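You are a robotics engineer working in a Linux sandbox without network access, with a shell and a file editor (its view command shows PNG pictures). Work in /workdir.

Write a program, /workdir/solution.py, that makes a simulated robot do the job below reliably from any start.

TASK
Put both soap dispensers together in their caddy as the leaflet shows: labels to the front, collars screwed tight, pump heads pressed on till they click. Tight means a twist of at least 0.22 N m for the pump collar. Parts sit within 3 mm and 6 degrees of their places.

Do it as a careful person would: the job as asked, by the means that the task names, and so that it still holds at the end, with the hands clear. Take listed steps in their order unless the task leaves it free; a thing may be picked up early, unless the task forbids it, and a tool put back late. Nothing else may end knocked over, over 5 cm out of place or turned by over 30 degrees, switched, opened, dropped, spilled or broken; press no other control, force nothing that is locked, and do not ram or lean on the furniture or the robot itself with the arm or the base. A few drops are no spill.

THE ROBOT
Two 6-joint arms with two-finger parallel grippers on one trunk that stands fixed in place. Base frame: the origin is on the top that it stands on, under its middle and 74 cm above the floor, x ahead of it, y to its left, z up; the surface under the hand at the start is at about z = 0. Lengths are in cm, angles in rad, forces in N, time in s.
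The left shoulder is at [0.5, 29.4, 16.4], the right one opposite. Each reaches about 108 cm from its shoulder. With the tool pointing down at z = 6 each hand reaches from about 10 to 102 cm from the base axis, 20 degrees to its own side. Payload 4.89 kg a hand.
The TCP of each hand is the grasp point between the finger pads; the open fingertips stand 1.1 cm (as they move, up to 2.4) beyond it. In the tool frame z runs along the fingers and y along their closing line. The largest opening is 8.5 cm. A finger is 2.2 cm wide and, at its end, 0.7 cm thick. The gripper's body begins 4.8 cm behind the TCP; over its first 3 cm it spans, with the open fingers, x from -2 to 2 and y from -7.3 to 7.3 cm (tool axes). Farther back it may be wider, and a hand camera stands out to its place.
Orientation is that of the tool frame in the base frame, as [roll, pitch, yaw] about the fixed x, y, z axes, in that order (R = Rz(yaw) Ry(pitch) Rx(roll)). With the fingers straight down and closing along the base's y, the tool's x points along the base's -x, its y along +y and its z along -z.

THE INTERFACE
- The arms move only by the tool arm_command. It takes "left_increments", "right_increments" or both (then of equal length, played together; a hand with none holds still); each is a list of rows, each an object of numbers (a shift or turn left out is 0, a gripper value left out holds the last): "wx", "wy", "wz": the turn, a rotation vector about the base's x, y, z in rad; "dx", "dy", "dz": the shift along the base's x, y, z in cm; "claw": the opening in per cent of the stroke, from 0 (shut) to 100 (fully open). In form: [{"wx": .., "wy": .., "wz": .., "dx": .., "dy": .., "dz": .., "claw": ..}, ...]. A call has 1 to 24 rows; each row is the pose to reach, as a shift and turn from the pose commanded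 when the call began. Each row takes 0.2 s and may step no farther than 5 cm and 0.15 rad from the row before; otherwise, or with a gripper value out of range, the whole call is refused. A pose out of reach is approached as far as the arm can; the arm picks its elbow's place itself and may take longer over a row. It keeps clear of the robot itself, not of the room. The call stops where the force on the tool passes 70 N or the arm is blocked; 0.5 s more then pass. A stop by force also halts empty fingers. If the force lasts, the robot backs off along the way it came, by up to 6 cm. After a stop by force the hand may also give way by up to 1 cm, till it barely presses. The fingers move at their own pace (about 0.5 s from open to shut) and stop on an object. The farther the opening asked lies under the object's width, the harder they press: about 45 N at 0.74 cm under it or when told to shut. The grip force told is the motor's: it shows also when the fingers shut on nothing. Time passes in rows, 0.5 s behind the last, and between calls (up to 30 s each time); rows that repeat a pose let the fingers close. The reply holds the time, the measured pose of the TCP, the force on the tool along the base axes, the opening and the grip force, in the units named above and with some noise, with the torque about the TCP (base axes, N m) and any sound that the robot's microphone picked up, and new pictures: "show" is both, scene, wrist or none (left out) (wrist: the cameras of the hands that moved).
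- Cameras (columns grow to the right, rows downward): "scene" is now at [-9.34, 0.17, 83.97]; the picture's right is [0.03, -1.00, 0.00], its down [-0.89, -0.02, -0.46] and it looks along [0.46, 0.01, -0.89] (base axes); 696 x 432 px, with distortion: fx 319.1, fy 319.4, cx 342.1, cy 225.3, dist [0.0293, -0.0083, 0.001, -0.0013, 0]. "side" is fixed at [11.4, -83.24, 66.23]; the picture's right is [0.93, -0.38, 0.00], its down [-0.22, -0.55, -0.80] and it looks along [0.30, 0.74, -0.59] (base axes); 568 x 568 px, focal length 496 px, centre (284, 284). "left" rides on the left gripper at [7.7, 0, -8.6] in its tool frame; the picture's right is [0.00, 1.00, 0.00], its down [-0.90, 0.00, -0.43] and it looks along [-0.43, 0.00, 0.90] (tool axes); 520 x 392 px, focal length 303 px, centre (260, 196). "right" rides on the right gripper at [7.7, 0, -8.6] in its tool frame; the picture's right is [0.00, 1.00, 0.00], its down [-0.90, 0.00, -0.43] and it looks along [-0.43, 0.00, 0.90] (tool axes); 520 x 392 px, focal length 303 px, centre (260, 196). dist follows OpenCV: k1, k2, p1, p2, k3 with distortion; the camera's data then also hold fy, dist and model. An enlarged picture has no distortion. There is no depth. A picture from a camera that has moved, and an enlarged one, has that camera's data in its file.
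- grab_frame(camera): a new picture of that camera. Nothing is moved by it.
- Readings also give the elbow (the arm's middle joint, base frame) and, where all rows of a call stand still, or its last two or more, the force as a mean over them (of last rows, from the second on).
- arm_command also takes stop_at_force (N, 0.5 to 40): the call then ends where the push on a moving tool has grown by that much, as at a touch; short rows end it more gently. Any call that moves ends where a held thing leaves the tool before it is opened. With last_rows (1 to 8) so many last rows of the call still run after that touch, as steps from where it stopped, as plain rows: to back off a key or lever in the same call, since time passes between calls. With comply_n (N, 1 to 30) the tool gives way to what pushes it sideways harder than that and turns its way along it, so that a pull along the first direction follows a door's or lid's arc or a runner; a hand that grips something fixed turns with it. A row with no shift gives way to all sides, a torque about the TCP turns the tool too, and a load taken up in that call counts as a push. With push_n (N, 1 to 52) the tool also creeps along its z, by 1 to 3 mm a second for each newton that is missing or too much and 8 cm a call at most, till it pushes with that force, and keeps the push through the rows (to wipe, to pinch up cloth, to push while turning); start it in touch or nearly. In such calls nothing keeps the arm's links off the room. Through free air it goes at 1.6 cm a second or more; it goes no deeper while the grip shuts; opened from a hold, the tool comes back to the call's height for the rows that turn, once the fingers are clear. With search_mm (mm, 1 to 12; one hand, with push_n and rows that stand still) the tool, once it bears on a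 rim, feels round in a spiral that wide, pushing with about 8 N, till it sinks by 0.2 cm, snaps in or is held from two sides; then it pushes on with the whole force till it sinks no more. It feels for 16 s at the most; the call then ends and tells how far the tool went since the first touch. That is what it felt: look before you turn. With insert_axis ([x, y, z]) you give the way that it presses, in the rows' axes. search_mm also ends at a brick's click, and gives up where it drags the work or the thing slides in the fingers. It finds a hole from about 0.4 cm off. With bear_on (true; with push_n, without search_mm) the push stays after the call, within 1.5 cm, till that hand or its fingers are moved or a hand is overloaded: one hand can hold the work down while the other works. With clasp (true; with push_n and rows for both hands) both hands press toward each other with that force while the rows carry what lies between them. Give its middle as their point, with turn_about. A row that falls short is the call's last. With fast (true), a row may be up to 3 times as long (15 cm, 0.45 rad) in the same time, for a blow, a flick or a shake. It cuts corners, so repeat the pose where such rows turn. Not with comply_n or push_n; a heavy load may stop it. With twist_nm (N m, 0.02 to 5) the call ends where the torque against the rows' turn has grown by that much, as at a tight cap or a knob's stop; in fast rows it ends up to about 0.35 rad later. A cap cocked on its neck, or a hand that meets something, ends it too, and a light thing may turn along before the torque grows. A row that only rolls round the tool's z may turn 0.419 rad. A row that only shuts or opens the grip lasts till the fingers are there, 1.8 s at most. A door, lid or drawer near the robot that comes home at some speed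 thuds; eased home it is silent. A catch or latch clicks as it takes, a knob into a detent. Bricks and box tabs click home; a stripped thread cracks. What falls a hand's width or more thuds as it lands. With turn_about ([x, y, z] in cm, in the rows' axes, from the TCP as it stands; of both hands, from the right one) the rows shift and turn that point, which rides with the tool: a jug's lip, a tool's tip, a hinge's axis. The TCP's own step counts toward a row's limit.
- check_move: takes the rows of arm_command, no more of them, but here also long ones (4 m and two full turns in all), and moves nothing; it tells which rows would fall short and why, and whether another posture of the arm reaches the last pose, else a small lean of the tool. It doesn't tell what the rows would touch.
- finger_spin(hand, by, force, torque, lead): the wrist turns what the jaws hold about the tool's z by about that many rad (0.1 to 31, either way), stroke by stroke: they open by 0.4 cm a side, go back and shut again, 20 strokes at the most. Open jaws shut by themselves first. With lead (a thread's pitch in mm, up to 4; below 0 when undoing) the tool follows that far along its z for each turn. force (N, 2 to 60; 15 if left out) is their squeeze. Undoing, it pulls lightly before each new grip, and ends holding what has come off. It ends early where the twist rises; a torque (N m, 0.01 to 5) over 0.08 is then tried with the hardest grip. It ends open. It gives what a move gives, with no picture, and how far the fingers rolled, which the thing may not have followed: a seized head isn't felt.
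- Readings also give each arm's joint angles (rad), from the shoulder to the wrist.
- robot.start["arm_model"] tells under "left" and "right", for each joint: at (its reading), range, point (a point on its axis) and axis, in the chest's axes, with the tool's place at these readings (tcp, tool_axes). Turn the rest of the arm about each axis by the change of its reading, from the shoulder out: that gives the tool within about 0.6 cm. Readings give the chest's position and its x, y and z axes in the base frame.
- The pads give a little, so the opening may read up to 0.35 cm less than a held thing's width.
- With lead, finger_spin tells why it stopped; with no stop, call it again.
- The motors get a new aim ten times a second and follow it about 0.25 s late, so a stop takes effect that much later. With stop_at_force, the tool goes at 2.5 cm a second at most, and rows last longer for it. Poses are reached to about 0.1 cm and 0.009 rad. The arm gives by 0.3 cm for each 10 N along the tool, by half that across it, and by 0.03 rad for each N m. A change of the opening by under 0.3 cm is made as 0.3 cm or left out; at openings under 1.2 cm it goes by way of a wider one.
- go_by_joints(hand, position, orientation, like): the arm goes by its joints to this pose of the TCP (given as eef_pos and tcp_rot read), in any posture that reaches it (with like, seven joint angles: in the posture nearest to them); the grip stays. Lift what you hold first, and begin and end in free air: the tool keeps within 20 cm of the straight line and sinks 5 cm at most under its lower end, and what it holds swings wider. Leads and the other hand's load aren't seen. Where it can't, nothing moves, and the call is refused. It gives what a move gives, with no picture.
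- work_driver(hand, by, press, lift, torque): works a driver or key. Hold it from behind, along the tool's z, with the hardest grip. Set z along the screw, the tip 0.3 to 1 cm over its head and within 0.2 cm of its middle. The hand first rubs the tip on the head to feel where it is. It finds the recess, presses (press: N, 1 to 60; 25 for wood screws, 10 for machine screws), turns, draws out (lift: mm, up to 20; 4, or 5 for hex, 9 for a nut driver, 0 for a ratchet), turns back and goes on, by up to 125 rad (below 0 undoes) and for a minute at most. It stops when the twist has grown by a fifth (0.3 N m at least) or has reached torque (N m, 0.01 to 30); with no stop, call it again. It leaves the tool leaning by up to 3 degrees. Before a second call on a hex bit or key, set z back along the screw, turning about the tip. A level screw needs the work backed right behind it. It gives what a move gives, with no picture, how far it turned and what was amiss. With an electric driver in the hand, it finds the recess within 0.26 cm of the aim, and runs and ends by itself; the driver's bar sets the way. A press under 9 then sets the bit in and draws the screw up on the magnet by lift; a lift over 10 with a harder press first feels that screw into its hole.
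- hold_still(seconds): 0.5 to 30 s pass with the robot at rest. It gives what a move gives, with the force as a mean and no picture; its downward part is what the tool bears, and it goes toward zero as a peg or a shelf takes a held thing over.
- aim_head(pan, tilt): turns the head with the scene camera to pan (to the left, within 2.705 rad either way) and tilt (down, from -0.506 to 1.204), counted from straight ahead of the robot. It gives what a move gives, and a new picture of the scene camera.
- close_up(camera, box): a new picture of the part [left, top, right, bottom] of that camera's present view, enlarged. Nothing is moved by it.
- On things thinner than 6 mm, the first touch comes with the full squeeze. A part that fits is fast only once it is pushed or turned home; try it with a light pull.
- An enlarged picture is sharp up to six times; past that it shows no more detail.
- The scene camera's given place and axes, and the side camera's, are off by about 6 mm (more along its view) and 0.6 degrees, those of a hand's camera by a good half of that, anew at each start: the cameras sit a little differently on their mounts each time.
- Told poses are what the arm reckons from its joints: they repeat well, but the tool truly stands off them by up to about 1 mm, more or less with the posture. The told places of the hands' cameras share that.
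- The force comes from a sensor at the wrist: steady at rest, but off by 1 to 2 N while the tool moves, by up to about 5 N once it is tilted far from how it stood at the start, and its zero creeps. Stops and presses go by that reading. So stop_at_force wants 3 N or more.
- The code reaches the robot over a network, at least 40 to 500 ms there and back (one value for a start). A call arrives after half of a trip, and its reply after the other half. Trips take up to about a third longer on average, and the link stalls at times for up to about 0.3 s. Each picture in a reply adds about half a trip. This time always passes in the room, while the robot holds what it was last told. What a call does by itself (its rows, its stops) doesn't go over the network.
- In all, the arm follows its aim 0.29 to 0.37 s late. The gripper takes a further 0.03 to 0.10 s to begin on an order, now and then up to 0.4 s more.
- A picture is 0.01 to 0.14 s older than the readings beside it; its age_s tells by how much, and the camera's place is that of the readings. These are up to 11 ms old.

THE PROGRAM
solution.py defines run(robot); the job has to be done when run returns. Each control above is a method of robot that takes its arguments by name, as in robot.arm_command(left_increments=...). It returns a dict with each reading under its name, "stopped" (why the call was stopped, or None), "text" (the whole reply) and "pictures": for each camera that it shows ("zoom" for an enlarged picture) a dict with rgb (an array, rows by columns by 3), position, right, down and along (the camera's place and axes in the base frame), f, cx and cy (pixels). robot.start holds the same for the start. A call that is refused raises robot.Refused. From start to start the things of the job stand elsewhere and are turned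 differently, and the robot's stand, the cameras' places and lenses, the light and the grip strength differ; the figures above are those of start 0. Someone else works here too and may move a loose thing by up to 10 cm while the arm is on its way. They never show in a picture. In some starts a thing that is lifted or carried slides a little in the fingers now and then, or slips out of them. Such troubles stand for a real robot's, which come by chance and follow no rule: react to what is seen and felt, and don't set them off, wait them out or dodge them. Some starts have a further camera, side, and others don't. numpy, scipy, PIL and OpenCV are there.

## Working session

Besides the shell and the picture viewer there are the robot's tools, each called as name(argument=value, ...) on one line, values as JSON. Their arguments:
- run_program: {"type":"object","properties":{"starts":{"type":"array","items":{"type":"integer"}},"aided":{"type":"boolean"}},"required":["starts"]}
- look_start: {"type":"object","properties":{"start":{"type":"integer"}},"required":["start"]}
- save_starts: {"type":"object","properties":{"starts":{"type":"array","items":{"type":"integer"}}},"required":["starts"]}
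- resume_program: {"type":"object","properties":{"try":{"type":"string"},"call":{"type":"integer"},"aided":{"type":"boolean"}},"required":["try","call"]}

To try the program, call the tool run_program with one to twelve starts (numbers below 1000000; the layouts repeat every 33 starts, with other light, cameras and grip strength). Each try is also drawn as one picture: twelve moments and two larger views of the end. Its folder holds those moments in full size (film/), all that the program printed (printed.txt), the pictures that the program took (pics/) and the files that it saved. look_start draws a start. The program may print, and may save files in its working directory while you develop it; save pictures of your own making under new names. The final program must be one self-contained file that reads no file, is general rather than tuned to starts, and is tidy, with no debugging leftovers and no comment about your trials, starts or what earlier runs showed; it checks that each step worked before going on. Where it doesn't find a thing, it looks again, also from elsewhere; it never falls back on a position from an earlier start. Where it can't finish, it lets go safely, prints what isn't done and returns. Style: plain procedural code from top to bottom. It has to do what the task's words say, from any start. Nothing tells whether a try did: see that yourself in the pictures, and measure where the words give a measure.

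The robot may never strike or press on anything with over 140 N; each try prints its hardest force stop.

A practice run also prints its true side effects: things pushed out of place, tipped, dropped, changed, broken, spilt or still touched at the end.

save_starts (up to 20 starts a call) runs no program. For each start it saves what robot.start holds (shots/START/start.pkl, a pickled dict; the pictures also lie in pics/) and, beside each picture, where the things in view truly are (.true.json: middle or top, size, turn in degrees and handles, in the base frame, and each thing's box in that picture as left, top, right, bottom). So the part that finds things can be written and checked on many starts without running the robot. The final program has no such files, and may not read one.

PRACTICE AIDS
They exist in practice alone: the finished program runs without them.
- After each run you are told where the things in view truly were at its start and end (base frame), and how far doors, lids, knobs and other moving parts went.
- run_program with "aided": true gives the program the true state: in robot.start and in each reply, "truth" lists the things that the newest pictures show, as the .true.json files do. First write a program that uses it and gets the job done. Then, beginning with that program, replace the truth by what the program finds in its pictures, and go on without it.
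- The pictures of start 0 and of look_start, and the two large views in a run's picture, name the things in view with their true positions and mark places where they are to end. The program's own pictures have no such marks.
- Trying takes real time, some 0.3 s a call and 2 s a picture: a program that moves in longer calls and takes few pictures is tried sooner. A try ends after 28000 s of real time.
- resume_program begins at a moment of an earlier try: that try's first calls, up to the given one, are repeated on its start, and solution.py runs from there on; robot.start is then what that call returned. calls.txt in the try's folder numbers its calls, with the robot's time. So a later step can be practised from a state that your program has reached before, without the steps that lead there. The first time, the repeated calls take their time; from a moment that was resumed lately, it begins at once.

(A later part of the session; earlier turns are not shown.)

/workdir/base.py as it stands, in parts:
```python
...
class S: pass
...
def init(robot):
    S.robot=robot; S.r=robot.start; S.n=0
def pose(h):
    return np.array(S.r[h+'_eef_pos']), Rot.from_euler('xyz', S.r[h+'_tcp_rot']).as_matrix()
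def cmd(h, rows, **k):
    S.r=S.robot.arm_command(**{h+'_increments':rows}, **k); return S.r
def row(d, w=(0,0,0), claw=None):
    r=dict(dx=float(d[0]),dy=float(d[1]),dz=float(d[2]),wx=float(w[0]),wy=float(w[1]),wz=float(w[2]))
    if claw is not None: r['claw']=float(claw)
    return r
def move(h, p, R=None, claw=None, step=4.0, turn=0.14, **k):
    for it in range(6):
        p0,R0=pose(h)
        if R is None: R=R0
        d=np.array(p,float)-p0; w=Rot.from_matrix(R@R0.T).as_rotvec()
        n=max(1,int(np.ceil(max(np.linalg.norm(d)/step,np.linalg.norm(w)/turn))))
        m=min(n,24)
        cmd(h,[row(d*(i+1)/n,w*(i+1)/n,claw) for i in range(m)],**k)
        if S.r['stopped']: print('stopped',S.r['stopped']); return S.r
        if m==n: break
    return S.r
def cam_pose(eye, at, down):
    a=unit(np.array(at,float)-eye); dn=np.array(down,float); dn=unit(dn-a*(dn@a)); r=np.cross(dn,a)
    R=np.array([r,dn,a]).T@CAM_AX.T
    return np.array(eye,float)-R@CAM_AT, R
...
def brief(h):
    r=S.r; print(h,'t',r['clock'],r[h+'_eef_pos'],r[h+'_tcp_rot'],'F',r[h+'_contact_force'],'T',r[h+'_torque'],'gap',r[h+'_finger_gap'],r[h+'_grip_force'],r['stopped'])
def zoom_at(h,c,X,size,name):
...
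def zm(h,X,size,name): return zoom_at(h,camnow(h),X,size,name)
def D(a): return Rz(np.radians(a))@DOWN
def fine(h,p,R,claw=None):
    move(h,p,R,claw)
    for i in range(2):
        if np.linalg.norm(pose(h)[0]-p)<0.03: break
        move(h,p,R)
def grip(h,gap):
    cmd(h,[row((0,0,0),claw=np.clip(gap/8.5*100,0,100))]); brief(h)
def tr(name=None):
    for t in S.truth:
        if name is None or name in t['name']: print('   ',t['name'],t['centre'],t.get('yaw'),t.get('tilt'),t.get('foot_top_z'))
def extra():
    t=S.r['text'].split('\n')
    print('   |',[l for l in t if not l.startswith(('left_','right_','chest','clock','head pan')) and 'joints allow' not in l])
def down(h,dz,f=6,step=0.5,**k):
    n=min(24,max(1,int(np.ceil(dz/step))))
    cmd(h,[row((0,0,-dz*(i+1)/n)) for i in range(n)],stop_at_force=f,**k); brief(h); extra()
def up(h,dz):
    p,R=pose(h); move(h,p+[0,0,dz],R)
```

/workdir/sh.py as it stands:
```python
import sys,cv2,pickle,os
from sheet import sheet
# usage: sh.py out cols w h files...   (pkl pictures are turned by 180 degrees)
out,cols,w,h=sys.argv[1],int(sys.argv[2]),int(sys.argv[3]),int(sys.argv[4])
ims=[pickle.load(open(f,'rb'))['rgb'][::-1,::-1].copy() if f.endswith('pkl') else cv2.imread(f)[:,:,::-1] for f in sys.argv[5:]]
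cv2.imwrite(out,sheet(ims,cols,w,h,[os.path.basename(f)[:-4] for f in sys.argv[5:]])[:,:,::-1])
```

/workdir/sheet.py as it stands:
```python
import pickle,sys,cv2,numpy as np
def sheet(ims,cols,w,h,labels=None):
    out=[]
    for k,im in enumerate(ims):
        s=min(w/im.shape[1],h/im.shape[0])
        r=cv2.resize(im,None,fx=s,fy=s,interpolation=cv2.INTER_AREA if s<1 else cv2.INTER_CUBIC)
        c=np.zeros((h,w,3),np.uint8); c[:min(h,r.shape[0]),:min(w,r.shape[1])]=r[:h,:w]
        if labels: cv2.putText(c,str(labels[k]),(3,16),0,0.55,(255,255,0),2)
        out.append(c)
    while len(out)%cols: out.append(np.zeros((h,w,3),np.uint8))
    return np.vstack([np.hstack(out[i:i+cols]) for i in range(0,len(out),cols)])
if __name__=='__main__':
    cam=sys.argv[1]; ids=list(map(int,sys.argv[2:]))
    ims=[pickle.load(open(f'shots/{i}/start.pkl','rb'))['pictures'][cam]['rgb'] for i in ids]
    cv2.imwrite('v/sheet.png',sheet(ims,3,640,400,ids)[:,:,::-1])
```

run_program(starts=[1], aided=true)

```text
start 1: the program ran to its end; ended at 87 s after 64 calls; force stops 0; side effects: none; picture: runs/007_start1/film.png
truly, at the start (base frame, cm): soap caddy middle [34.0, 10.0, 1.8], turned -90.0 degrees; hand soap bottle middle [19.6, 5.2, 5.7], turned -55.0 degrees; neck seal middle [43.2, 38.1, 0.9], turned 110.0 degrees; pump insert middle [43.5, -10.5, 8.1], turned -90.0 degrees; stem sleeve middle [20.1, -2.7, 0.6], turned 57.0 degrees; dish soap bottle middle [34.3, 25.9, 6.7], turned -7.0 degrees; neck seal middle [44.6, 14.6, 0.4], turned 87.0 degrees; pump insert middle [43.5, -19.5, 8.1], turned -90.0 degrees; stem sleeve middle [33.0, -2.4, 0.6], turned -60.0 degrees; pump collar middle [28.0, -7.0, 2.0], turned -90.0 degrees; pump head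 middle [34.6, -10.5, 2.1], turned -90.0 degrees; pump collar middle [26.8, -22.2, 2.0], turned -109.0 degrees; pump head middle [34.6, -19.5, 2.1], turned -90.0 degrees; leaflet middle [59.8, 8.0, 13.3], turned -93.0 degrees; bottle board middle [32.4, 32.3, 0.7], turned -91.0 degrees; pump board middle [36.0, -15.0, 5.7], turned -90.0 degrees
truly, at the end (base frame, cm): soap caddy middle [34.0, 10.0, 1.8], turned -90.0 degrees; hand soap bottle middle [34.0, 14.6, 6.5], turned -90.0 degrees; neck seal middle [43.2, 38.1, 0.9], turned 110.0 degrees; pump insert middle [43.5, -10.5, 8.1], turned -90.0 degrees; stem sleeve middle [20.1, -2.7, 0.6], turned 57.0 degrees; dish soap bottle middle [34.0, 5.4, 6.5], turned -90.0 degrees; neck seal middle [34.0, 5.4, 11.9], turned 180.0 degrees; pump insert middle [43.5, -19.5, 8.1], turned -90.0 degrees; stem sleeve middle [33.0, -2.4, 0.6], turned -60.0 degrees; pump collar middle [28.0, -7.0, 2.0], turned -90.0 degrees; pump head middle [34.6, -10.5, 2.1], turned -90.0 degrees; pump collar middle [26.8, -22.2, 2.0], turned -109.0 degrees; pump head middle [34.6, -19.5, 2.1], turned -90.0 degrees; pump board middle [36.0, -15.0, 5.7], turned -90.0 degrees; leaflet middle [59.8, 8.0, 13.3], turned -93.0 degrees; bottle board middle [32.4, 32.3, 0.7], turned -91.0 degrees
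8, 12.1]
    dish soap bottle [34.1, 5.4, 6.5] -90.0 0 [0.8, 12.1]
    bottle board [32.4, 32.3, 0.7] -91.0 0 [0.0, 1.4]
    soap caddy [34.0, 10.0, 1.8] -90.0 0 [0.0, 3.6]
left t 63.3 [44.62, 14.63, 6.05] [-3.138, 0.0, 1.57] F [0.5, 0.1, 0.7] T [-0.02, 0.08, 0.01] gap 4.24 0.0 None
left t 64.8 [44.63, 14.63, 6.04] [-3.138, 0.0, 1.57] F [0.5, -0.1, 0.3] T [0.0, 0.08, 0.01] gap 3.44 0.0 None
left t 67.7 [44.68, 14.64, 2.33] [-3.138, 0.0, 1.57] F [-0.6, 0.2, 1.7] T [-0.03, -0.03, 0.01] gap 3.44 0.0 stopped in row 10 (left hand): the force on the tool changed by as much as was asked; the commanded pose now lies on the row's line, as far along as the tool got
   | ["stopped in row 10 (left hand): the force on the tool changed by as much as was asked; the commanded pose now lies on the row's line, as far along as the tool got"]
left t 68.7 [44.69, 14.62, 2.43] [-3.138, 0.0, 1.57] F [-0.3, 0.2, 0.3] T [-0.02, -0.04, 0.0] gap 3.44 0.0 None
left t 70.8 [44.69, 14.61, 2.44] [-3.138, 0.0, 1.57] F [-0.5, -0.1, 0.1] T [0.02, -0.07, 0.01] gap 2.68 17.3 None
    neck seal [43.2, 38.1, 0.9] 110.0 44 [-0.6, 2.5]
    neck seal [44.7, 14.6, 0.4] 89.0 0 [0.0, 0.8]
left t 72.9 [44.59, 14.64, 22.51] [-3.138, 0.0, 1.57] F [0.5, 0.0, 1.2] T [0.01, 0.08, 0.0] gap 2.68 16.9 None
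left t 79.5 [34.07, 5.34, 14.3] [-3.14, 0.002, 3.138] F [-1.1, 4.4, 26.8] T [0.11, 0.09, 0.01] gap 2.68 18.4 None
    neck seal [43.2, 38.1, 0.9] 110.0 44 [-0.6, 2.5]
    neck seal [34.1, 5.4, 12.3] 179.0 0 [11.9, 12.7]
left t 81.1 [34.04, 5.37, 14.28] [-3.133, 0.003, 3.138] F [1.0, -1.1, 1.5] T [-0.02, -0.03, 0.03] gap 2.68 18.2 stopped in row 2 (left hand): the force on the tool changed by as much as was asked; the commanded pose now lies on the row's line, as far along as the tool got
   | ["stopped in row 2 (left hand): the force on the tool changed by as much as was asked; the commanded pose now lies on the row's line, as far along as the tool got"]
    neck seal [43.2, 38.1, 0.9] 110.0 44 [-0.6, 2.5]
    neck seal [34.1, 5.4, 12.3] 179.0 0 [11.8, 12.7]
left t 83.4 [34.04, 5.37, 14.28] [-3.133, 0.0, 3.14] F [0.9, 1.5, 12.8] T [-0.11, -0.01, 0.01] gap 2.68 19.0 None
   | []
    neck seal [43.2, 38.1, 0.9] 110.0 44 [-0.6, 2.5]
    neck seal [34.1, 5.4, 12.3] 179.0 0 [11.8, 12.7]
left t 85.3 [34.04, 5.38, 14.28] [-3.133, -0.002, 3.14] F [0.6, -0.1, 1.4] T [0.01, 0.09, 0.01] gap 4.04 0.0 None
   | []
    neck seal [43.2, 38.1, 0.9] 110.0 44 [-0.6, 2.5]
    neck seal [34.0, 5.4, 11.9] 180.0 0 [11.5, 12.3]
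```

```bash
cd /workdir; R=$(ls -d runs/* | tail -1); echo $R; cat $R/printed.txt; python3 sh.py v/a.png 4 480 362 $(ls -tr $R/*.pkl)
```

```text
runs/007_start1
[ 32.20315611 -12.55930853  22.47632915]
right t 7.9 [32.23, -12.51, 22.5] [-2.976, 0.702, -1.461] F [-0.1, -1.8, -0.5] T [0.17, -0.03, -0.01] gap 8.52 0.1 None
left t 14.7 [19.55, 5.11, 16.01] [-3.136, -0.002, -2.538] F [-0.6, -0.2, 0.7] T [0.03, -0.08, 0.01] gap 8.52 0.0 None
left t 18.2 [19.59, 5.18, 7.52] [-3.136, 0.002, -2.529] F [-0.1, 0.1, 0.3] T [0.01, -0.01, 0.01] gap 8.52 0.0 None
left t 20.1 [19.6, 5.18, 7.54] [-3.138, 0.002, -2.529] F [-0.4, 0.8, 3.6] T [-0.04, -0.01, 0.0] gap 5.4 28.6 None
left t 21.7 [19.58, 5.22, 21.91] [-3.138, 0.002, -2.529] F [0.3, -0.3, -1.0] T [0.03, 0.06, -0.01] gap 5.4 28.4 None
left t 23.6 [34.02, 14.58, 22.09] [3.136, -0.002, 3.141] F [-0.1, 0.1, -1.1] T [-0.01, -0.02, 0.0] gap 5.4 28.5 None
left t 26.0 [34.01, 14.61, 12.0] [-3.138, 0.002, -3.138] F [0.7, -0.2, -0.7] T [0.03, 0.09, 0.0] gap 5.4 29.0 None
left t 28.5 [34.0, 14.6, 8.76] [-3.14, 0.002, -3.138] F [0.4, -0.5, 1.8] T [0.06, 0.11, 0.01] gap 5.4 28.3 stopped in row 9 (left hand): the force on the tool changed by as much as was asked; the commanded pose now lies on the row's line, as far along as the tool got
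   | ["stopped in row 9 (left hand): the force on the tool changed by as much as was asked; the commanded pose now lies on the row's line, as far along as the tool got"]
left t 29.7 [34.0, 14.6, 8.76] [-3.14, 0.002, -3.138] F [0.6, -0.3, 1.5] T [0.05, 0.09, 0.01] gap 7.04 0.1 None
    hand soap bottle [34.0, 14.6, 6.5] -90.0 0 [0.8, 12.1]
    dish soap bottle [34.3, 25.9, 6.7] -7.0 0 [1.0, 12.3]
    bottle board [32.4, 32.3, 0.7] -91.0 0 [0.0, 1.4]
    soap caddy [34.0, 10.0, 1.8] -90.0 0 [0.0, 3.6]
left t 37.6 [34.31, 25.9, 17.02] [-3.138, -0.002, -1.696] F [0.6, 0.6, 1.2] T [-0.09, 0.09, 0.01] gap 8.52 0.0 None
left t 41.1 [34.32, 25.93, 8.54] [-3.138, -0.002, -1.688] F [0.0, -0.3, 0.2] T [0.06, 0.0, 0.01] gap 8.52 0.0 None
left t 43.0 [34.29, 25.86, 8.62] [-3.136, -0.002, -1.688] F [-0.7, 0.6, 3.9] T [-0.05, 0.0, 0.0] gap 5.4 28.9 None
left t 44.6 [34.33, 25.92, 21.93] [3.138, 0.002, -1.696] F [-0.1, 0.7, -1.2] T [-0.09, -0.01, 0.0] gap 5.4 28.4 None
left t 47.7 [34.02, 5.39, 21.94] [3.14, 0.005, -3.138] F [-0.1, -0.1, -1.0] T [0.01, 0.0, 0.02] gap 5.4 28.9 None
left t 50.2 [34.0, 5.38, 12.01] [3.142, -0.002, 3.14] F [0.3, 0.6, -0.6] T [-0.1, 0.05, 0.02] gap 5.4 28.5 None
left t 52.7 [34.02, 5.39, 8.4] [-3.14, -0.002, 3.14] F [0.1, 0.3, 1.6] T [-0.03, 0.01, 0.02] gap 5.4 28.5 stopped in row 9 (left hand): the force on the tool changed by as much as was asked; the commanded pose now lies on the row's line, as far along as the tool got
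   | ["stopped in row 9 (left hand): the force on the tool changed by as much as was asked; the commanded pose now lies on the row's line, as far along as the tool got"]
left t 54.0 [34.02, 5.39, 8.39] [-3.14, -0.002, 3.14] F [0.2, 0.1, 0.7] T [-0.01, 0.03, 0.01] gap 7.04 0.0 None
    hand soap bottle [34.0, 14.6, 6.5] -90.0 0 [0.8, 12.1]
    dish soap bottle [34.1, 5.4, 6.5] -90.0 0 [0.8, 12.1]
    bottle board [32.4, 32.3, 0.7] -91.0 0 [0.0, 1.4]
    soap caddy [34.0, 10.0, 1.8] -90.0 0 [0.0, 3.6]
left t 63.3 [44.62, 14.63, 6.05] [-3.138, 0.0, 1.57] F [0.5, 0.1, 0.7] T [-0.02, 0.08, 0.01] gap 4.24 0.0 None
left t 64.8 [44.63, 14.63, 6.04] [-3.138, 0.0, 1.57] F [0.5, -0.1, 0.3] T [0.0, 0.08, 0.01] gap 3.44 0.0 None
left t 67.7 [44.68, 14.64, 2.33] [-3.138, 0.0, 1.57] F [-0.6, 0.2, 1.7] T [-0.03, -0.03, 0.01] gap 3.44 0.0 stopped in row 10 (left hand): the force on the tool changed by as much as was asked; the commanded pose now lies on the row's line, as far along as the tool got
   | ["stopped in row 10 (left hand): the force on the tool changed by as much as was asked; the commanded pose now lies on the row's line, as far along as the tool got"]
left t 68.7 [44.69, 14.62, 2.43] [-3.138, 0.0, 1.57] F [-0.3, 0.2, 0.3] T [-0.02, -0.04, 0.0] gap 3.44 0.0 None
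left t 70.8 [44.69, 14.61, 2.44] [-3.138, 0.0, 1.57] F [-0.5, -0.1, 0.1] T [0.02, -0.07, 0.01] gap 2.68 17.3 None
    neck seal [43.2, 38.1, 0.9] 110.0 44 [-0.6, 2.5]
    neck seal [44.7, 14.6, 0.4] 89.0 0 [0.0, 0.8]
left t 72.9 [44.59, 14.64, 22.51] [-3.138, 0.0, 1.57] F [0.5, 0.0, 1.2] T [0.01, 0.08, 0.0] gap 2.68 16.9 None
left t 79.5 [34.07, 5.34, 14.3] [-3.14, 0.002, 3.138] F [-1.1, 4.4, 26.8] T [0.11, 0.09, 0.01] gap 2.68 18.4 None
    neck seal [43.2, 38.1, 0.9] 110.0 44 [-0.6, 2.5]
    neck seal [34.1, 5.4, 12.3] 179.0 0 [11.9, 12.7]
left t 81.1 [34.04, 5.37, 14.28] [-3.133, 0.003, 3.138] F [1.0, -1.1, 1.5] T [-0.02, -0.03, 0.03] gap 2.68 18.2 stopped in row 2 (left hand): the force on the tool changed by as much as was asked; the commanded pose now lies on the row's line, as far along as the tool got
   | ["stopped in row 2 (left hand): the force on the tool changed by as much as was asked; the commanded pose now lies on the row's line, as far along as the tool got"]
    neck seal [43.2, 38.1, 0.9] 110.0 44 [-0.6, 2.5]
    neck seal [34.1, 5.4, 12.3] 179.0 0 [11.8, 12.7]
left t 83.4 [34.04, 5.37, 14.28] [-3.133, 0.0, 3.14] F [0.9, 1.5, 12.8] T [-0.11, -0.01, 0.01] gap 2.68 19.0 None
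   | []
    neck seal [43.2, 38.1, 0.9] 110.0 44 [-0.6, 2.5]
    neck seal [34.1, 5.4, 12.3] 179.0 0 [11.8, 12.7]
left t 85.3 [34.04, 5.38, 14.28] [-3.133, -0.002, 3.14] F [0.6, -0.1, 1.4] T [0.01, 0.09, 0.01] gap 4.04 0.0 None
   | []
    neck seal [43.2, 38.1, 0.9] 110.0 44 [-0.6, 2.5]
    neck seal [34.0, 5.4, 11.9] 180.0 0 [11.5, 12.3]
```

View /workdir/v/a.png

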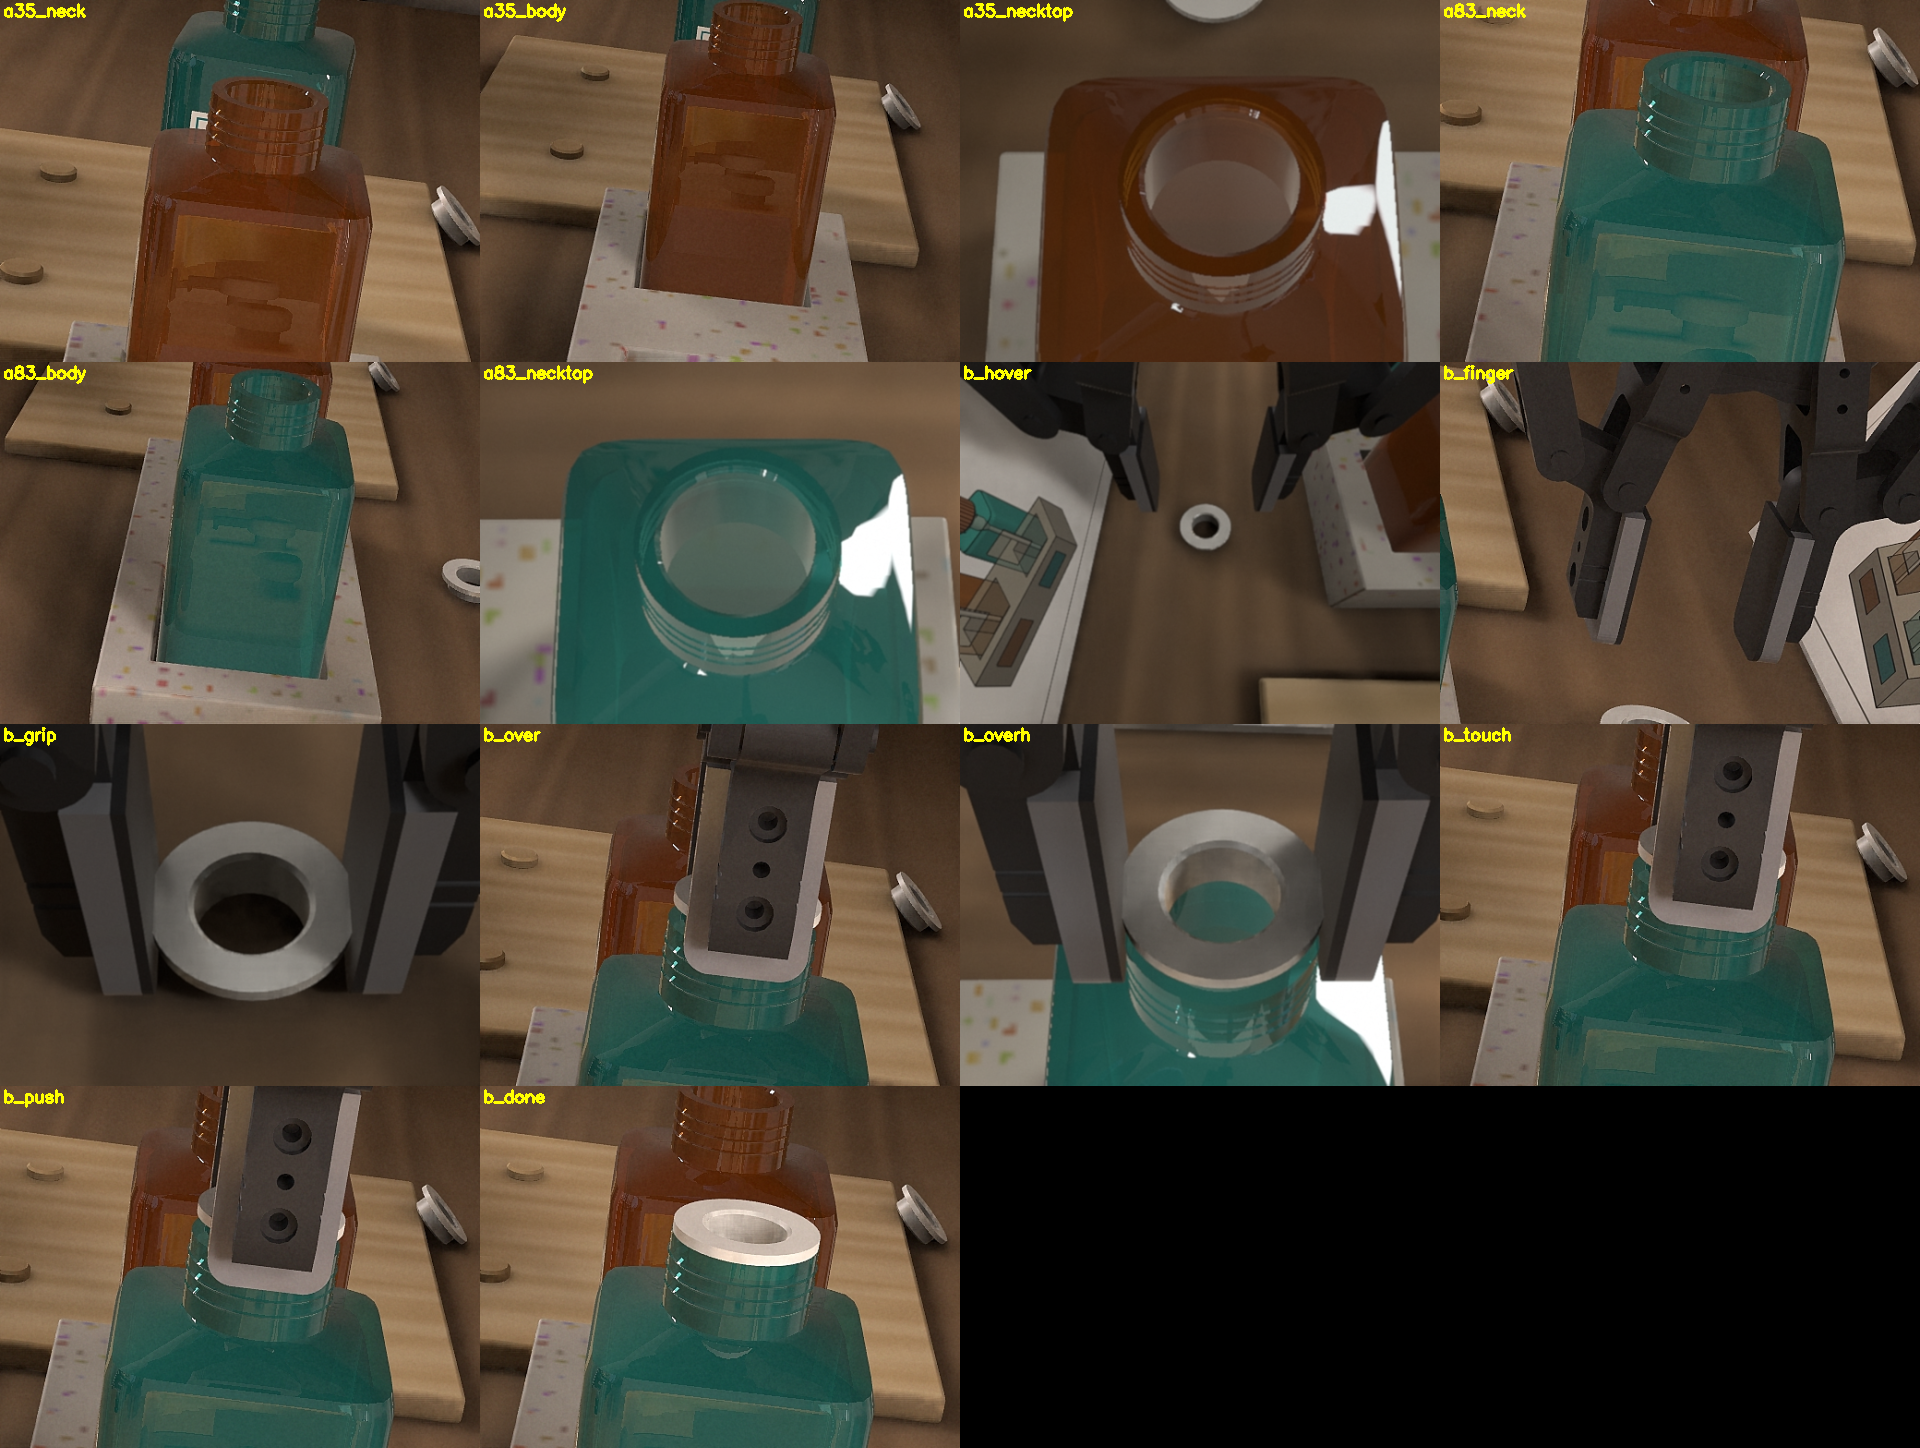

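```bash
cd /workdir; cat > e4.py <<'E'
def run(robot):
    init(robot); h='left'
    S.r=robot.hold_still(seconds=0.5)
    up(h,8)
    p,R=cam_pose(np.array([12,-20,26.]),[34,5.4,13],[1,1,0]); print(p)
    up('right',6); move('right',p+[0,0,6],R); move('right',p,R); brief('right')
    T=np.array([34.03,5.4,0])
    x,y=43.5,-10.5
    move(h,[x,y,28],D(90),25); fine(h,[x,y,19],D(90)); fine(h,[x,y,14.4],D(90))
    grip(h,0); zm(h,[x,y,12.5],6,'c_grip'); tr('insert')
    cmd(h,[row((0,0,i+1)) for i in range(13)]); brief(h)
    move(h,T+[0,0,27.5],D(90)); fine(h,T+[0,0,26.5],D(90)); zm(h,T+[0,0,13],6,'c_over');tr('insert'); zm('right',T+[0,0,18],16,'c_side')
    down(h,12,f=4,step=1); zm('right',T+[0,0,13],5,'c_touch');tr('insert')
    grip(h,2.5); up(h,6); zm('right',T+[0,0,13],5,'c_done');tr('insert'); zm(h,T+[0,0,13],6,'c_top')
    x,y=28,-7
    up(h,6); move(h,[x,y,27],D(90),60)
    move(h,[x,y,27],D(180),60); 
    fine(h,[x,y,8],D(180)); fine(h,[x,y,3.7],D(180)); 
    grip(h,2.8); zm(h,[x,y,2],6,'d_grip'); tr('collar')
    move(h,[x,y,22],D(180)); move(h,T+[0,0,22],D(90)); fine(h,T+[0,0,19],D(90)); zm(h,T+[0,0,17],6,'d_over');tr('collar')
    down(h,6,f=4); zm('right',T+[0,0,13],5,'d_touch');tr('collar')
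E
cat base.py e4.py > solution.py
```

```text
(no output)
```

resume_program(try="007_start1", call=64, aided=true)

```text
start 1: the program ran to its end; ended at 145 s after 45 calls; force stops 0; side effects: none; picture: runs/008_start1/film.png
truly, at the start (base frame, cm): soap caddy middle [34.0, 10.0, 1.8], turned -90.0 degrees; hand soap bottle middle [19.6, 5.2, 5.7], turned -55.0 degrees; neck seal middle [43.2, 38.1, 0.9], turned 110.0 degrees; pump insert middle [43.5, -10.5, 8.1], turned -90.0 degrees; stem sleeve middle [20.1, -2.7, 0.6], turned 57.0 degrees; dish soap bottle middle [34.3, 25.9, 6.7], turned -7.0 degrees; neck seal middle [44.6, 14.6, 0.4], turned 87.0 degrees; pump insert middle [43.5, -19.5, 8.1], turned -90.0 degrees; stem sleeve middle [33.0, -2.4, 0.6], turned -60.0 degrees; pump collar middle [28.0, -7.0, 2.0], turned -90.0 degrees; pump head middle [34.6, -10.5, 2.1], turned -90.0 degrees; pump collar middle [26.8, -22.2, 2.0], turned -109.0 degrees; pump head middle [34.6, -19.5, 2.1], turned -90.0 degrees; leaflet middle [59.8, 8.0, 13.3], turned -93.0 degrees; bottle board middle [32.4, 32.3, 0.7], turned -91.0 degrees; pump board middle [36.0, -15.0, 5.7], turned -90.0 degrees
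truly, at the end (base frame, cm): soap caddy middle [34.0, 10.0, 1.8], turned -90.0 degrees; hand soap bottle middle [34.0, 14.6, 6.5], turned -90.0 degrees; neck seal middle [43.2, 38.1, 0.9], turned 110.0 degrees; pump insert middle [34.1, 5.3, 9.0], turned -90.0 degrees; stem sleeve middle [20.1, -2.7, 0.6], turned 57.0 degrees; dish soap bottle middle [34.0, 5.4, 6.5], turned -90.0 degrees; neck seal middle [34.1, 5.4, 11.9], turned 180.0 degrees; pump insert middle [43.5, -19.5, 8.1], turned -90.0 degrees; stem sleeve middle [33.0, -2.4, 0.6], turned -60.0 degrees; pump collar middle [28.0, -7.0, 2.0], turned -90.0 degrees; pump head middle [34.6, -10.5, 2.1], turned -90.0 degrees; pump collar middle [26.8, -22.2, 2.0], turned -109.0 degrees; pump head middle [34.6, -19.5, 2.1], turned -90.0 degrees; pump board middle [36.0, -15.0, 5.7], turned -90.0 degrees; leaflet middle [59.8, 8.0, 13.3], turned -93.0 degrees; bottle board middle [32.4, 32.3, 0.7], turned -91.0 degrees
[ 19.99490923 -11.73676238  24.97403852]
right t 94.0 [19.99, -11.78, 25.01] [2.896, 0.731, -2.524] F [-0.5, -1.3, -0.5] T [0.13, -0.08, 0.02] gap 8.52 0.1 None
left t 104.3 [43.53, -10.49, 14.4] [3.14, -0.007, -1.576] F [0.6, -0.3, 0.1] T [0.06, 0.07, 0.0] gap 0.76 28.7 None
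    pump insert [43.5, -10.5, 8.1] -90.0 0 [1.4, 14.8]
    pump insert [43.5, -19.5, 8.1] -90.0 0 [1.4, 14.8]
left t 108.0 [43.46, -10.46, 27.38] [3.14, -0.007, -1.576] F [0.3, -0.7, 0.3] T [0.1, 0.05, -0.02] gap 0.76 28.7 None
    pump insert [34.1, 5.5, 20.2] -90.0 0 [13.5, 26.9]
    pump insert [43.5, -19.5, 8.1] -90.0 0 [1.4, 14.8]
left t 119.1 [34.13, 5.3, 15.27] [3.141, 0.0, -1.578] F [0.6, -0.2, 0.9] T [0.05, 0.06, 0.01] gap 0.76 29.1 stopped in row 12 (left hand): the force on the tool changed by as much as was asked; the commanded pose now lies on the row's line, as far along as the tool got
   | ["stopped in row 12 (left hand): the force on the tool changed by as much as was asked; the commanded pose now lies on the row's line, as far along as the tool got"]
    pump insert [34.1, 5.3, 9.0] -90.0 0 [2.3, 15.7]
    pump insert [43.5, -19.5, 8.1] -90.0 0 [1.4, 14.8]
left t 120.6 [34.12, 5.3, 15.26] [3.141, 0.002, -1.578] F [0.3, -0.5, 0.7] T [0.07, 0.04, 0.01] gap 2.52 0.0 None
    pump insert [34.1, 5.3, 9.0] -90.0 0 [2.3, 15.7]
    pump insert [43.5, -19.5, 8.1] -90.0 0 [1.4, 14.8]
left t 134.6 [28.66, -6.45, 25.56] [3.119, -0.002, -0.946] F [0.7, 0.2, 0.3] T [-0.03, 0.11, 0.01] gap 2.8 0.0 None
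    pump collar [28.0, -7.0, 2.0] -90.0 0 [1.0, 3.0]
    pump collar [26.8, -22.2, 2.0] -109.0 0 [1.0, 3.0]
    pump collar [28.0, -7.0, 2.0] -90.0 0 [1.0, 3.0]
    pump collar [26.8, -22.2, 2.0] -109.0 0 [1.0, 3.0]
left t 144.3 [34.0, 5.32, 13.04] [3.141, -0.002, -1.573] F [0.5, 0.1, 0.5] T [-0.02, 0.08, 0.0] gap 2.8 0.1 None
   | []
    pump collar [28.0, -7.0, 2.0] -90.0 0 [1.0, 3.0]
    pump collar [26.8, -22.2, 2.0] -109.0 0 [1.0, 3.0]
```

```bash
cd /workdir; R=$(ls -d runs/* | tail -1); echo $R; cut -c1-200 $R/printed.txt | sed 's/stopped in row.*/STOP/'; tail -1 $R/calls.txt; python3 sh.py v/a.png 4 480 362 $(ls -tr $R/*.pkl)
```

```text
runs/008_start1
[ 19.99490923 -11.73676238  24.97403852]
right t 94.0 [19.99, -11.78, 25.01] [2.896, 0.731, -2.524] F [-0.5, -1.3, -0.5] T [0.13, -0.08, 0.02] gap 8.52 0.1 None
left t 104.3 [43.53, -10.49, 14.4] [3.14, -0.007, -1.576] F [0.6, -0.3, 0.1] T [0.06, 0.07, 0.0] gap 0.76 28.7 None
    pump insert [43.5, -10.5, 8.1] -90.0 0 [1.4, 14.8]
    pump insert [43.5, -19.5, 8.1] -90.0 0 [1.4, 14.8]
left t 108.0 [43.46, -10.46, 27.38] [3.14, -0.007, -1.576] F [0.3, -0.7, 0.3] T [0.1, 0.05, -0.02] gap 0.76 28.7 None
    pump insert [34.1, 5.5, 20.2] -90.0 0 [13.5, 26.9]
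    pump insert [43.5, -19.5, 8.1] -90.0 0 [1.4, 14.8]
left t 119.1 [34.13, 5.3, 15.27] [3.141, 0.0, -1.578] F [0.6, -0.2, 0.9] T [0.05, 0.06, 0.01] gap 0.76 29.1 STOP
   | ["STOP
    pump insert [34.1, 5.3, 9.0] -90.0 0 [2.3, 15.7]
    pump insert [43.5, -19.5, 8.1] -90.0 0 [1.4, 14.8]
left t 120.6 [34.12, 5.3, 15.26] [3.141, 0.002, -1.578] F [0.3, -0.5, 0.7] T [0.07, 0.04, 0.01] gap 2.52 0.0 None
    pump insert [34.1, 5.3, 9.0] -90.0 0 [2.3, 15.7]
    pump insert [43.5, -19.5, 8.1] -90.0 0 [1.4, 14.8]
left t 134.6 [28.66, -6.45, 25.56] [3.119, -0.002, -0.946] F [0.7, 0.2, 0.3] T [-0.03, 0.11, 0.01] gap 2.8 0.0 None
    pump collar [28.0, -7.0, 2.0] -90.0 0 [1.0, 3.0]
    pump collar [26.8, -22.2, 2.0] -109.0 0 [1.0, 3.0]
    pump collar [28.0, -7.0, 2.0] -90.0 0 [1.0, 3.0]
    pump collar [26.8, -22.2, 2.0] -109.0 0 [1.0, 3.0]
left t 144.3 [34.0, 5.32, 13.04] [3.141, -0.002, -1.573] F [0.5, 0.1, 0.5] T [-0.02, 0.08, 0.0] gap 2.8 0.1 None
   | []
    pump collar [28.0, -7.0, 2.0] -90.0 0 [1.0, 3.0]
    pump collar [26.8, -22.2, 2.0] -109.0 0 [1.0, 3.0]
109 144.5 s close_up
```

View /workdir/v/a.png

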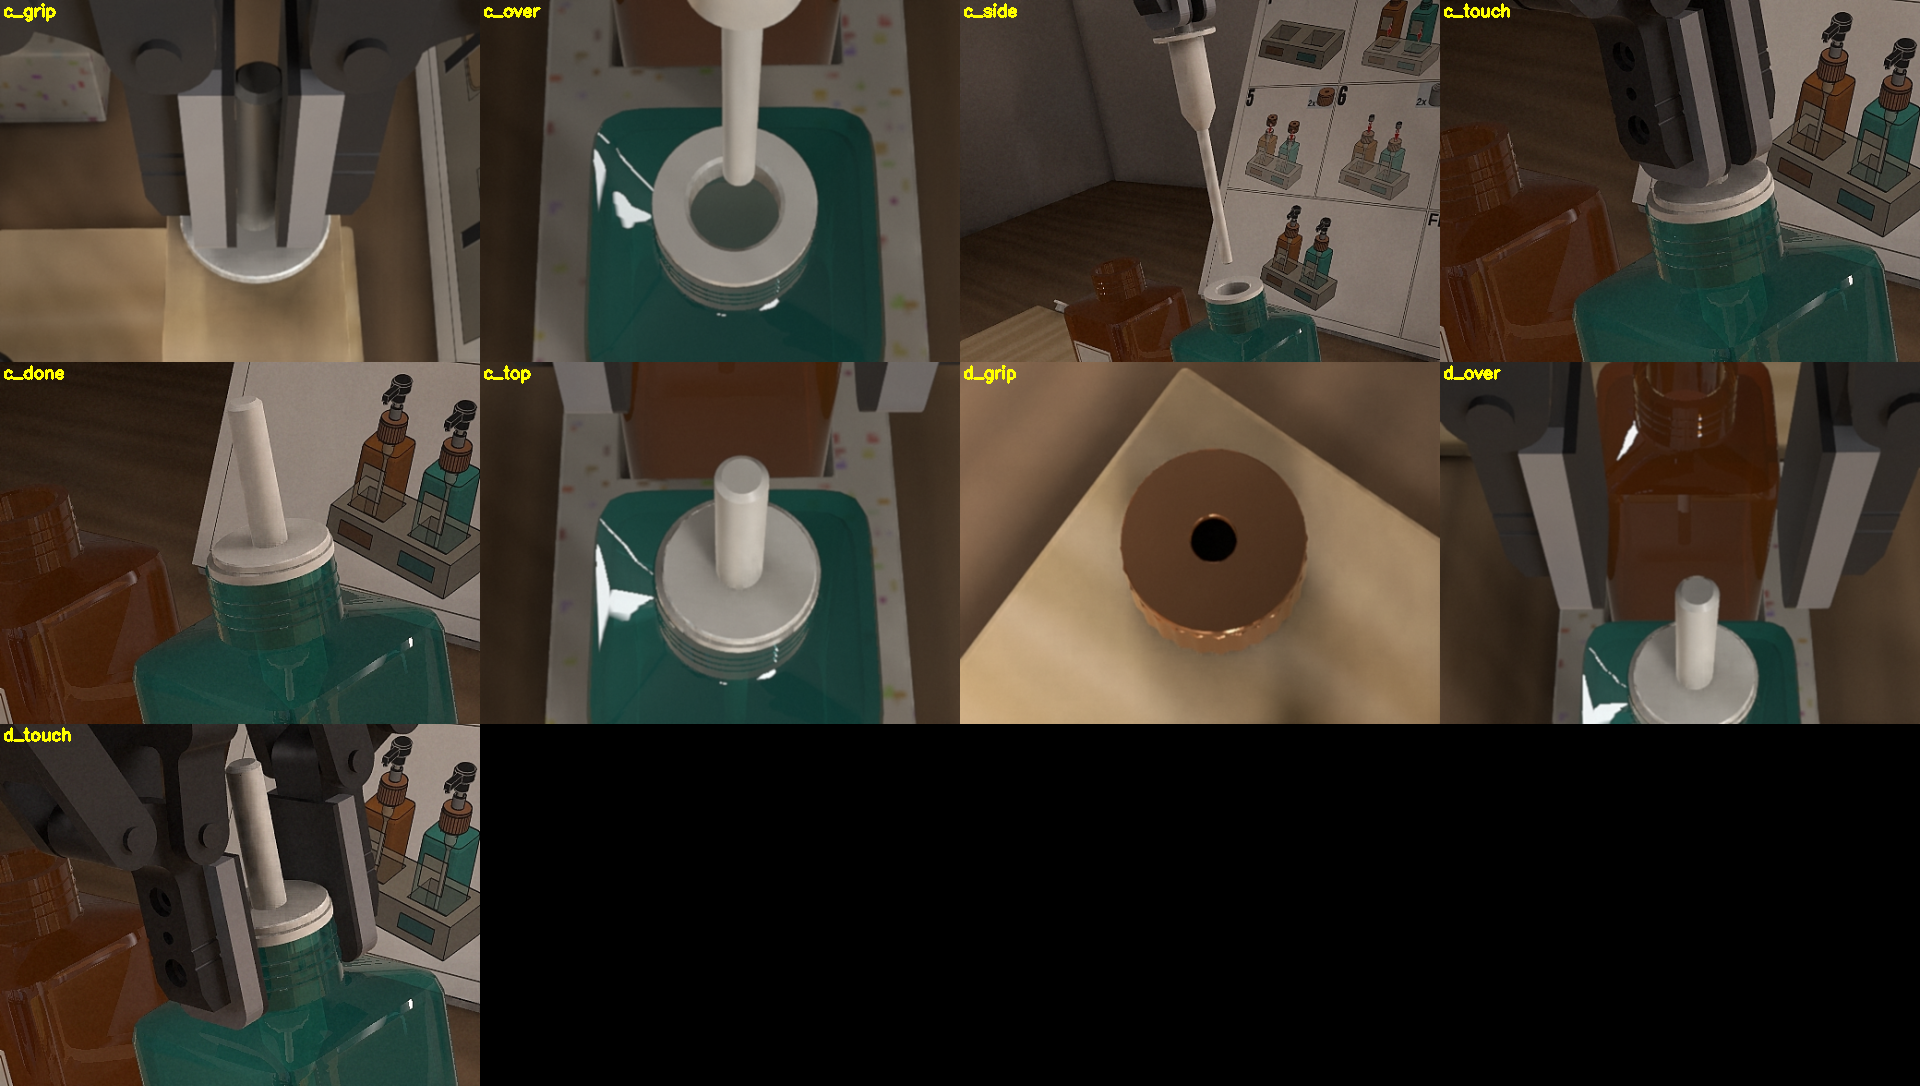

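```bash
cd /workdir; sed -n '85,100p' runs/008_start1/calls.txt; python3 - <<'E'
s=open('base.py').read()
s=s.replace("        if m==n: break\n","        if m==n: break\n    if np.linalg.norm(pose(h)[0]-p)>0.4: print('SHORT',pose(h)[0],p); extra()\n")
s=s.replace("r[h+'_grip_force'],r['stopped'])","r[h+'_grip_force'],(r['stopped'] or '')[:70])")
s=s.replace("    print('   |',[l for l in t if not l.startswith(('left_','right_','chest','clock','head pan')) and 'joints allow' not in l])","    L=[l for l in t if not l.startswith(('left_','right_','chest','clock','head pan')) and 'joints allow' not in l and 'changed by as much' not in l]\n    if L: print('   |',L)")
open('base.py','w').write(s)
E
cat > e5.py <<'E'
def run(robot):
    init(robot); h='left'
    S.r=robot.hold_still(seconds=0.5)
    T=np.array([34.05,5.38,0])
    x,y=28,-7
    p,R=cam_pose(np.array([26,-28,27.]),[34,5.4,13],[0,1,0]); print(p)
    up('right',6); move('right',p+[0,0,3],R); move('right',p,R); brief('right')
    move('right',p+[0,-15,3],R)
    move(h,[x,y,27],D(0),60)
    fine(h,[x,y,3.7],D(0)); 
    grip(h,2.8); zm(h,[x,y,2],6,'d_grip'); tr('collar')
    move(h,[x,y,22],D(0)); move(h,T+[0,0,22],D(0)); move('right',p,R); fine(h,T+[0,0,19],D(0)); zm(h,T+[0,0,17],6,'d_over');tr('collar')
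    down(h,6,f=4); zm('right',T+[0,0,13],5,'d_touch');tr('collar')
    print('CALL')
    S.r=robot.finger_spin(hand=h,by=20,force=20,torque=0.3,lead=3); brief(h); extra()
    zm('right',T+[0,0,13],5,'d_spun');tr()
E
cat base.py e5.py > solution.py
```

```text
85 119.1 s arm_command
86 119.3 s close_up
87 120.6 s arm_command
88 121.8 s arm_command
89 122.0 s close_up
90 122.3 s close_up
91 123.6 s arm_command
92 125.3 s arm_command
93 127.1 s arm_command
94 128.1 s arm_command
95 129.2 s arm_command
96 130.2 s arm_command
97 131.3 s arm_command
98 132.3 s arm_command
99 133.3 s arm_command
100 134.6 s arm_command
```

resume_program(try="008_start1", call=91, aided=true)

```text
start 1: the program ran to its end; ended at 171 s after 21 calls; force stops 0; side effects: soap pump0 is still touched; picture: runs/009_start1/film.png
truly, at the start (base frame, cm): soap caddy middle [34.0, 10.0, 1.8], turned -90.0 degrees; hand soap bottle middle [19.6, 5.2, 5.7], turned -55.0 degrees; neck seal middle [43.2, 38.1, 0.9], turned 110.0 degrees; pump insert middle [43.5, -10.5, 8.1], turned -90.0 degrees; stem sleeve middle [20.1, -2.7, 0.6], turned 57.0 degrees; dish soap bottle middle [34.3, 25.9, 6.7], turned -7.0 degrees; neck seal middle [44.6, 14.6, 0.4], turned 87.0 degrees; pump insert middle [43.5, -19.5, 8.1], turned -90.0 degrees; stem sleeve middle [33.0, -2.4, 0.6], turned -60.0 degrees; pump collar middle [28.0, -7.0, 2.0], turned -90.0 degrees; pump head middle [34.6, -10.5, 2.1], turned -90.0 degrees; pump collar middle [26.8, -22.2, 2.0], turned -109.0 degrees; pump head middle [34.6, -19.5, 2.1], turned -90.0 degrees; leaflet middle [59.8, 8.0, 13.3], turned -93.0 degrees; bottle board middle [32.4, 32.3, 0.7], turned -91.0 degrees; pump board middle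 [36.0, -15.0, 5.7], turned -90.0 degrees
truly, at the end (base frame, cm): soap caddy middle [34.0, 10.0, 1.8], turned -90.0 degrees; hand soap bottle middle [34.0, 14.6, 6.5], turned -90.0 degrees; neck seal middle [43.2, 38.1, 0.9], turned 110.0 degrees; pump insert middle [34.0, 5.4, 9.0], turned -88.0 degrees; stem sleeve middle [20.1, -2.7, 0.6], turned 57.0 degrees; dish soap bottle middle [34.1, 5.4, 6.5], turned -90.0 degrees; neck seal middle [34.0, 5.4, 11.9], turned -179.0 degrees; pump insert middle [43.5, -19.5, 8.1], turned -90.0 degrees; stem sleeve middle [33.0, -2.4, 0.6], turned -60.0 degrees; pump collar middle [34.1, 5.4, 12.7], turned 80.0 degrees; pump head middle [34.6, -10.5, 2.1], turned -90.0 degrees; pump collar middle [26.8, -22.2, 2.0], turned -109.0 degrees; pump head middle [34.6, -19.5, 2.1], turned -90.0 degrees; pump board middle [36.0, -15.0, 5.7], turned -90.0 degrees; leaflet middle [59.8, 8.0, 13.3], turned -93.0 degrees; bottle board middle [32.4, 32.3, 0.7], turned -91.0 degrees
[ 26.93828384 -16.61247451  25.35800328]
right t 129.5 [26.94, -16.61, 25.36] [-2.512, 0.581, -1.194] F [-0.4, -2.3, 0.0] T [0.15, -0.03, 0.08] gap 8.52 0.0 
SHORT [ 27.04 -20.38  26.19] [ 26.93828384 -31.61247451  28.35800328]
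   | ["right hand out of reach, approached as far as the arm can: row 2 (row 2: the arm can't take that pose from this posture; short by 3.7 cm and 0.0 rad)"]
left t 139.9 [28.05, -7.08, 3.77] [3.14, -0.005, 3.136] F [0.5, -0.6, 0.1] T [0.09, 0.08, 0.0] gap 3.48 19.7 
    pump collar [28.0, -7.1, 2.0] -90.0 0 [1.0, 3.0]
    pump collar [26.8, -22.2, 2.0] -109.0 0 [1.0, 3.0]
stopped stopped in row 1 (right hand): the arm was blocked (arm near the robot's body); the commanded pose is now the measured one
    pump collar [34.0, 5.4, 17.3] -90.0 0 [16.2, 18.3]
    pump collar [26.8, -22.2, 2.0] -109.0 0 [1.0, 3.0]
left t 149.5 [34.06, 5.38, 16.5] [3.141, -0.001, 3.137] F [0.2, -0.4, 0.6] T [0.05, 0.02, 0.0] gap 3.48 20.6 stopped in row 7 (left hand): the force on the tool changed by as much
   | ['stops so far: 1']
    pump collar [34.0, 5.4, 14.8] -90.0 0 [13.8, 15.8]
    pump collar [26.8, -22.2, 2.0] -109.0 0 [1.0, 3.0]
CALL
left t 171.1 [34.02, 5.4, 16.3] [3.141, 0.002, 2.958] F [0.5, -0.3, 0.9] T [0.03, 0.08, 0.0] gap 0.76 29.3 the grip shut on nothing
   | ['stops so far: 1', 'fingers rolled: 3.316', 'strokes: 2', 'stopped: the grip shut on nothing']
    soap caddy [34.0, 10.0, 1.8] -90.0 0 [0.0, 3.6]
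    hand soap bottle [34.0, 14.6, 6.5] -90.0 0 [0.8, 12.1]
    neck seal [43.2, 38.1, 0.9] 110.0 44 [-0.6, 2.5]
    pump insert [34.0, 5.4, 9.0] -88.0 1 [2.3, 15.7]
    stem sleeve [20.1, -2.7, 0.6] 57.0 0 [0.0, 1.2]
    dish soap bottle [34.1, 5.4, 6.5] -90.0 0 [0.8, 12.1]
    neck seal [34.0, 5.4, 11.9] -179.0 0 [11.5, 12.3]
    pump insert [43.5, -19.5, 8.1] -90.0 0 [1.4, 14.8]
    stem sleeve [33.0, -2.4, 0.6] -60.0 0 [0.0, 1.2]
    pump collar [34.1, 5.4, 12.7] 80.0 0 [11.7, 13.7]
    pump head [34.6, -10.5, 2.1] -90.0 0 [1.0, 3.2]
    pump collar [26.8, -22.2, 2.0] -109.0 0 [1.0, 3.0]
    pump board [36.0, -15.0, 5.7] -90.0 0 [0.0, 11.4]
    leaflet [59.8, 8.0, 13.3] -93.0 0 [0.0, 26.5]
    bottle board [32.4, 32.3, 0.7] -91.0 0 [0.0, 1.4]
    napkin [37.2, -43.3, 2.7] None None None
```

```bash
cd /workdir; R=$(ls -d runs/* | tail -1); echo $R; tail -12 $R/calls.txt; python3 sh.py v/a.png 4 480 362 $(ls -tr $R/*.pkl)
```

```text
runs/009_start1
101 139.9 s arm_command
102 140.1 s close_up
103 142.1 s arm_command
104 143.9 s arm_command
105 145.0 s arm_command
106 146.0 s arm_command
107 147.1 s arm_command
108 147.2 s close_up
109 149.5 s arm_command
110 149.6 s close_up
111 171.1 s finger_spin
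112 171.3 s close_up
```

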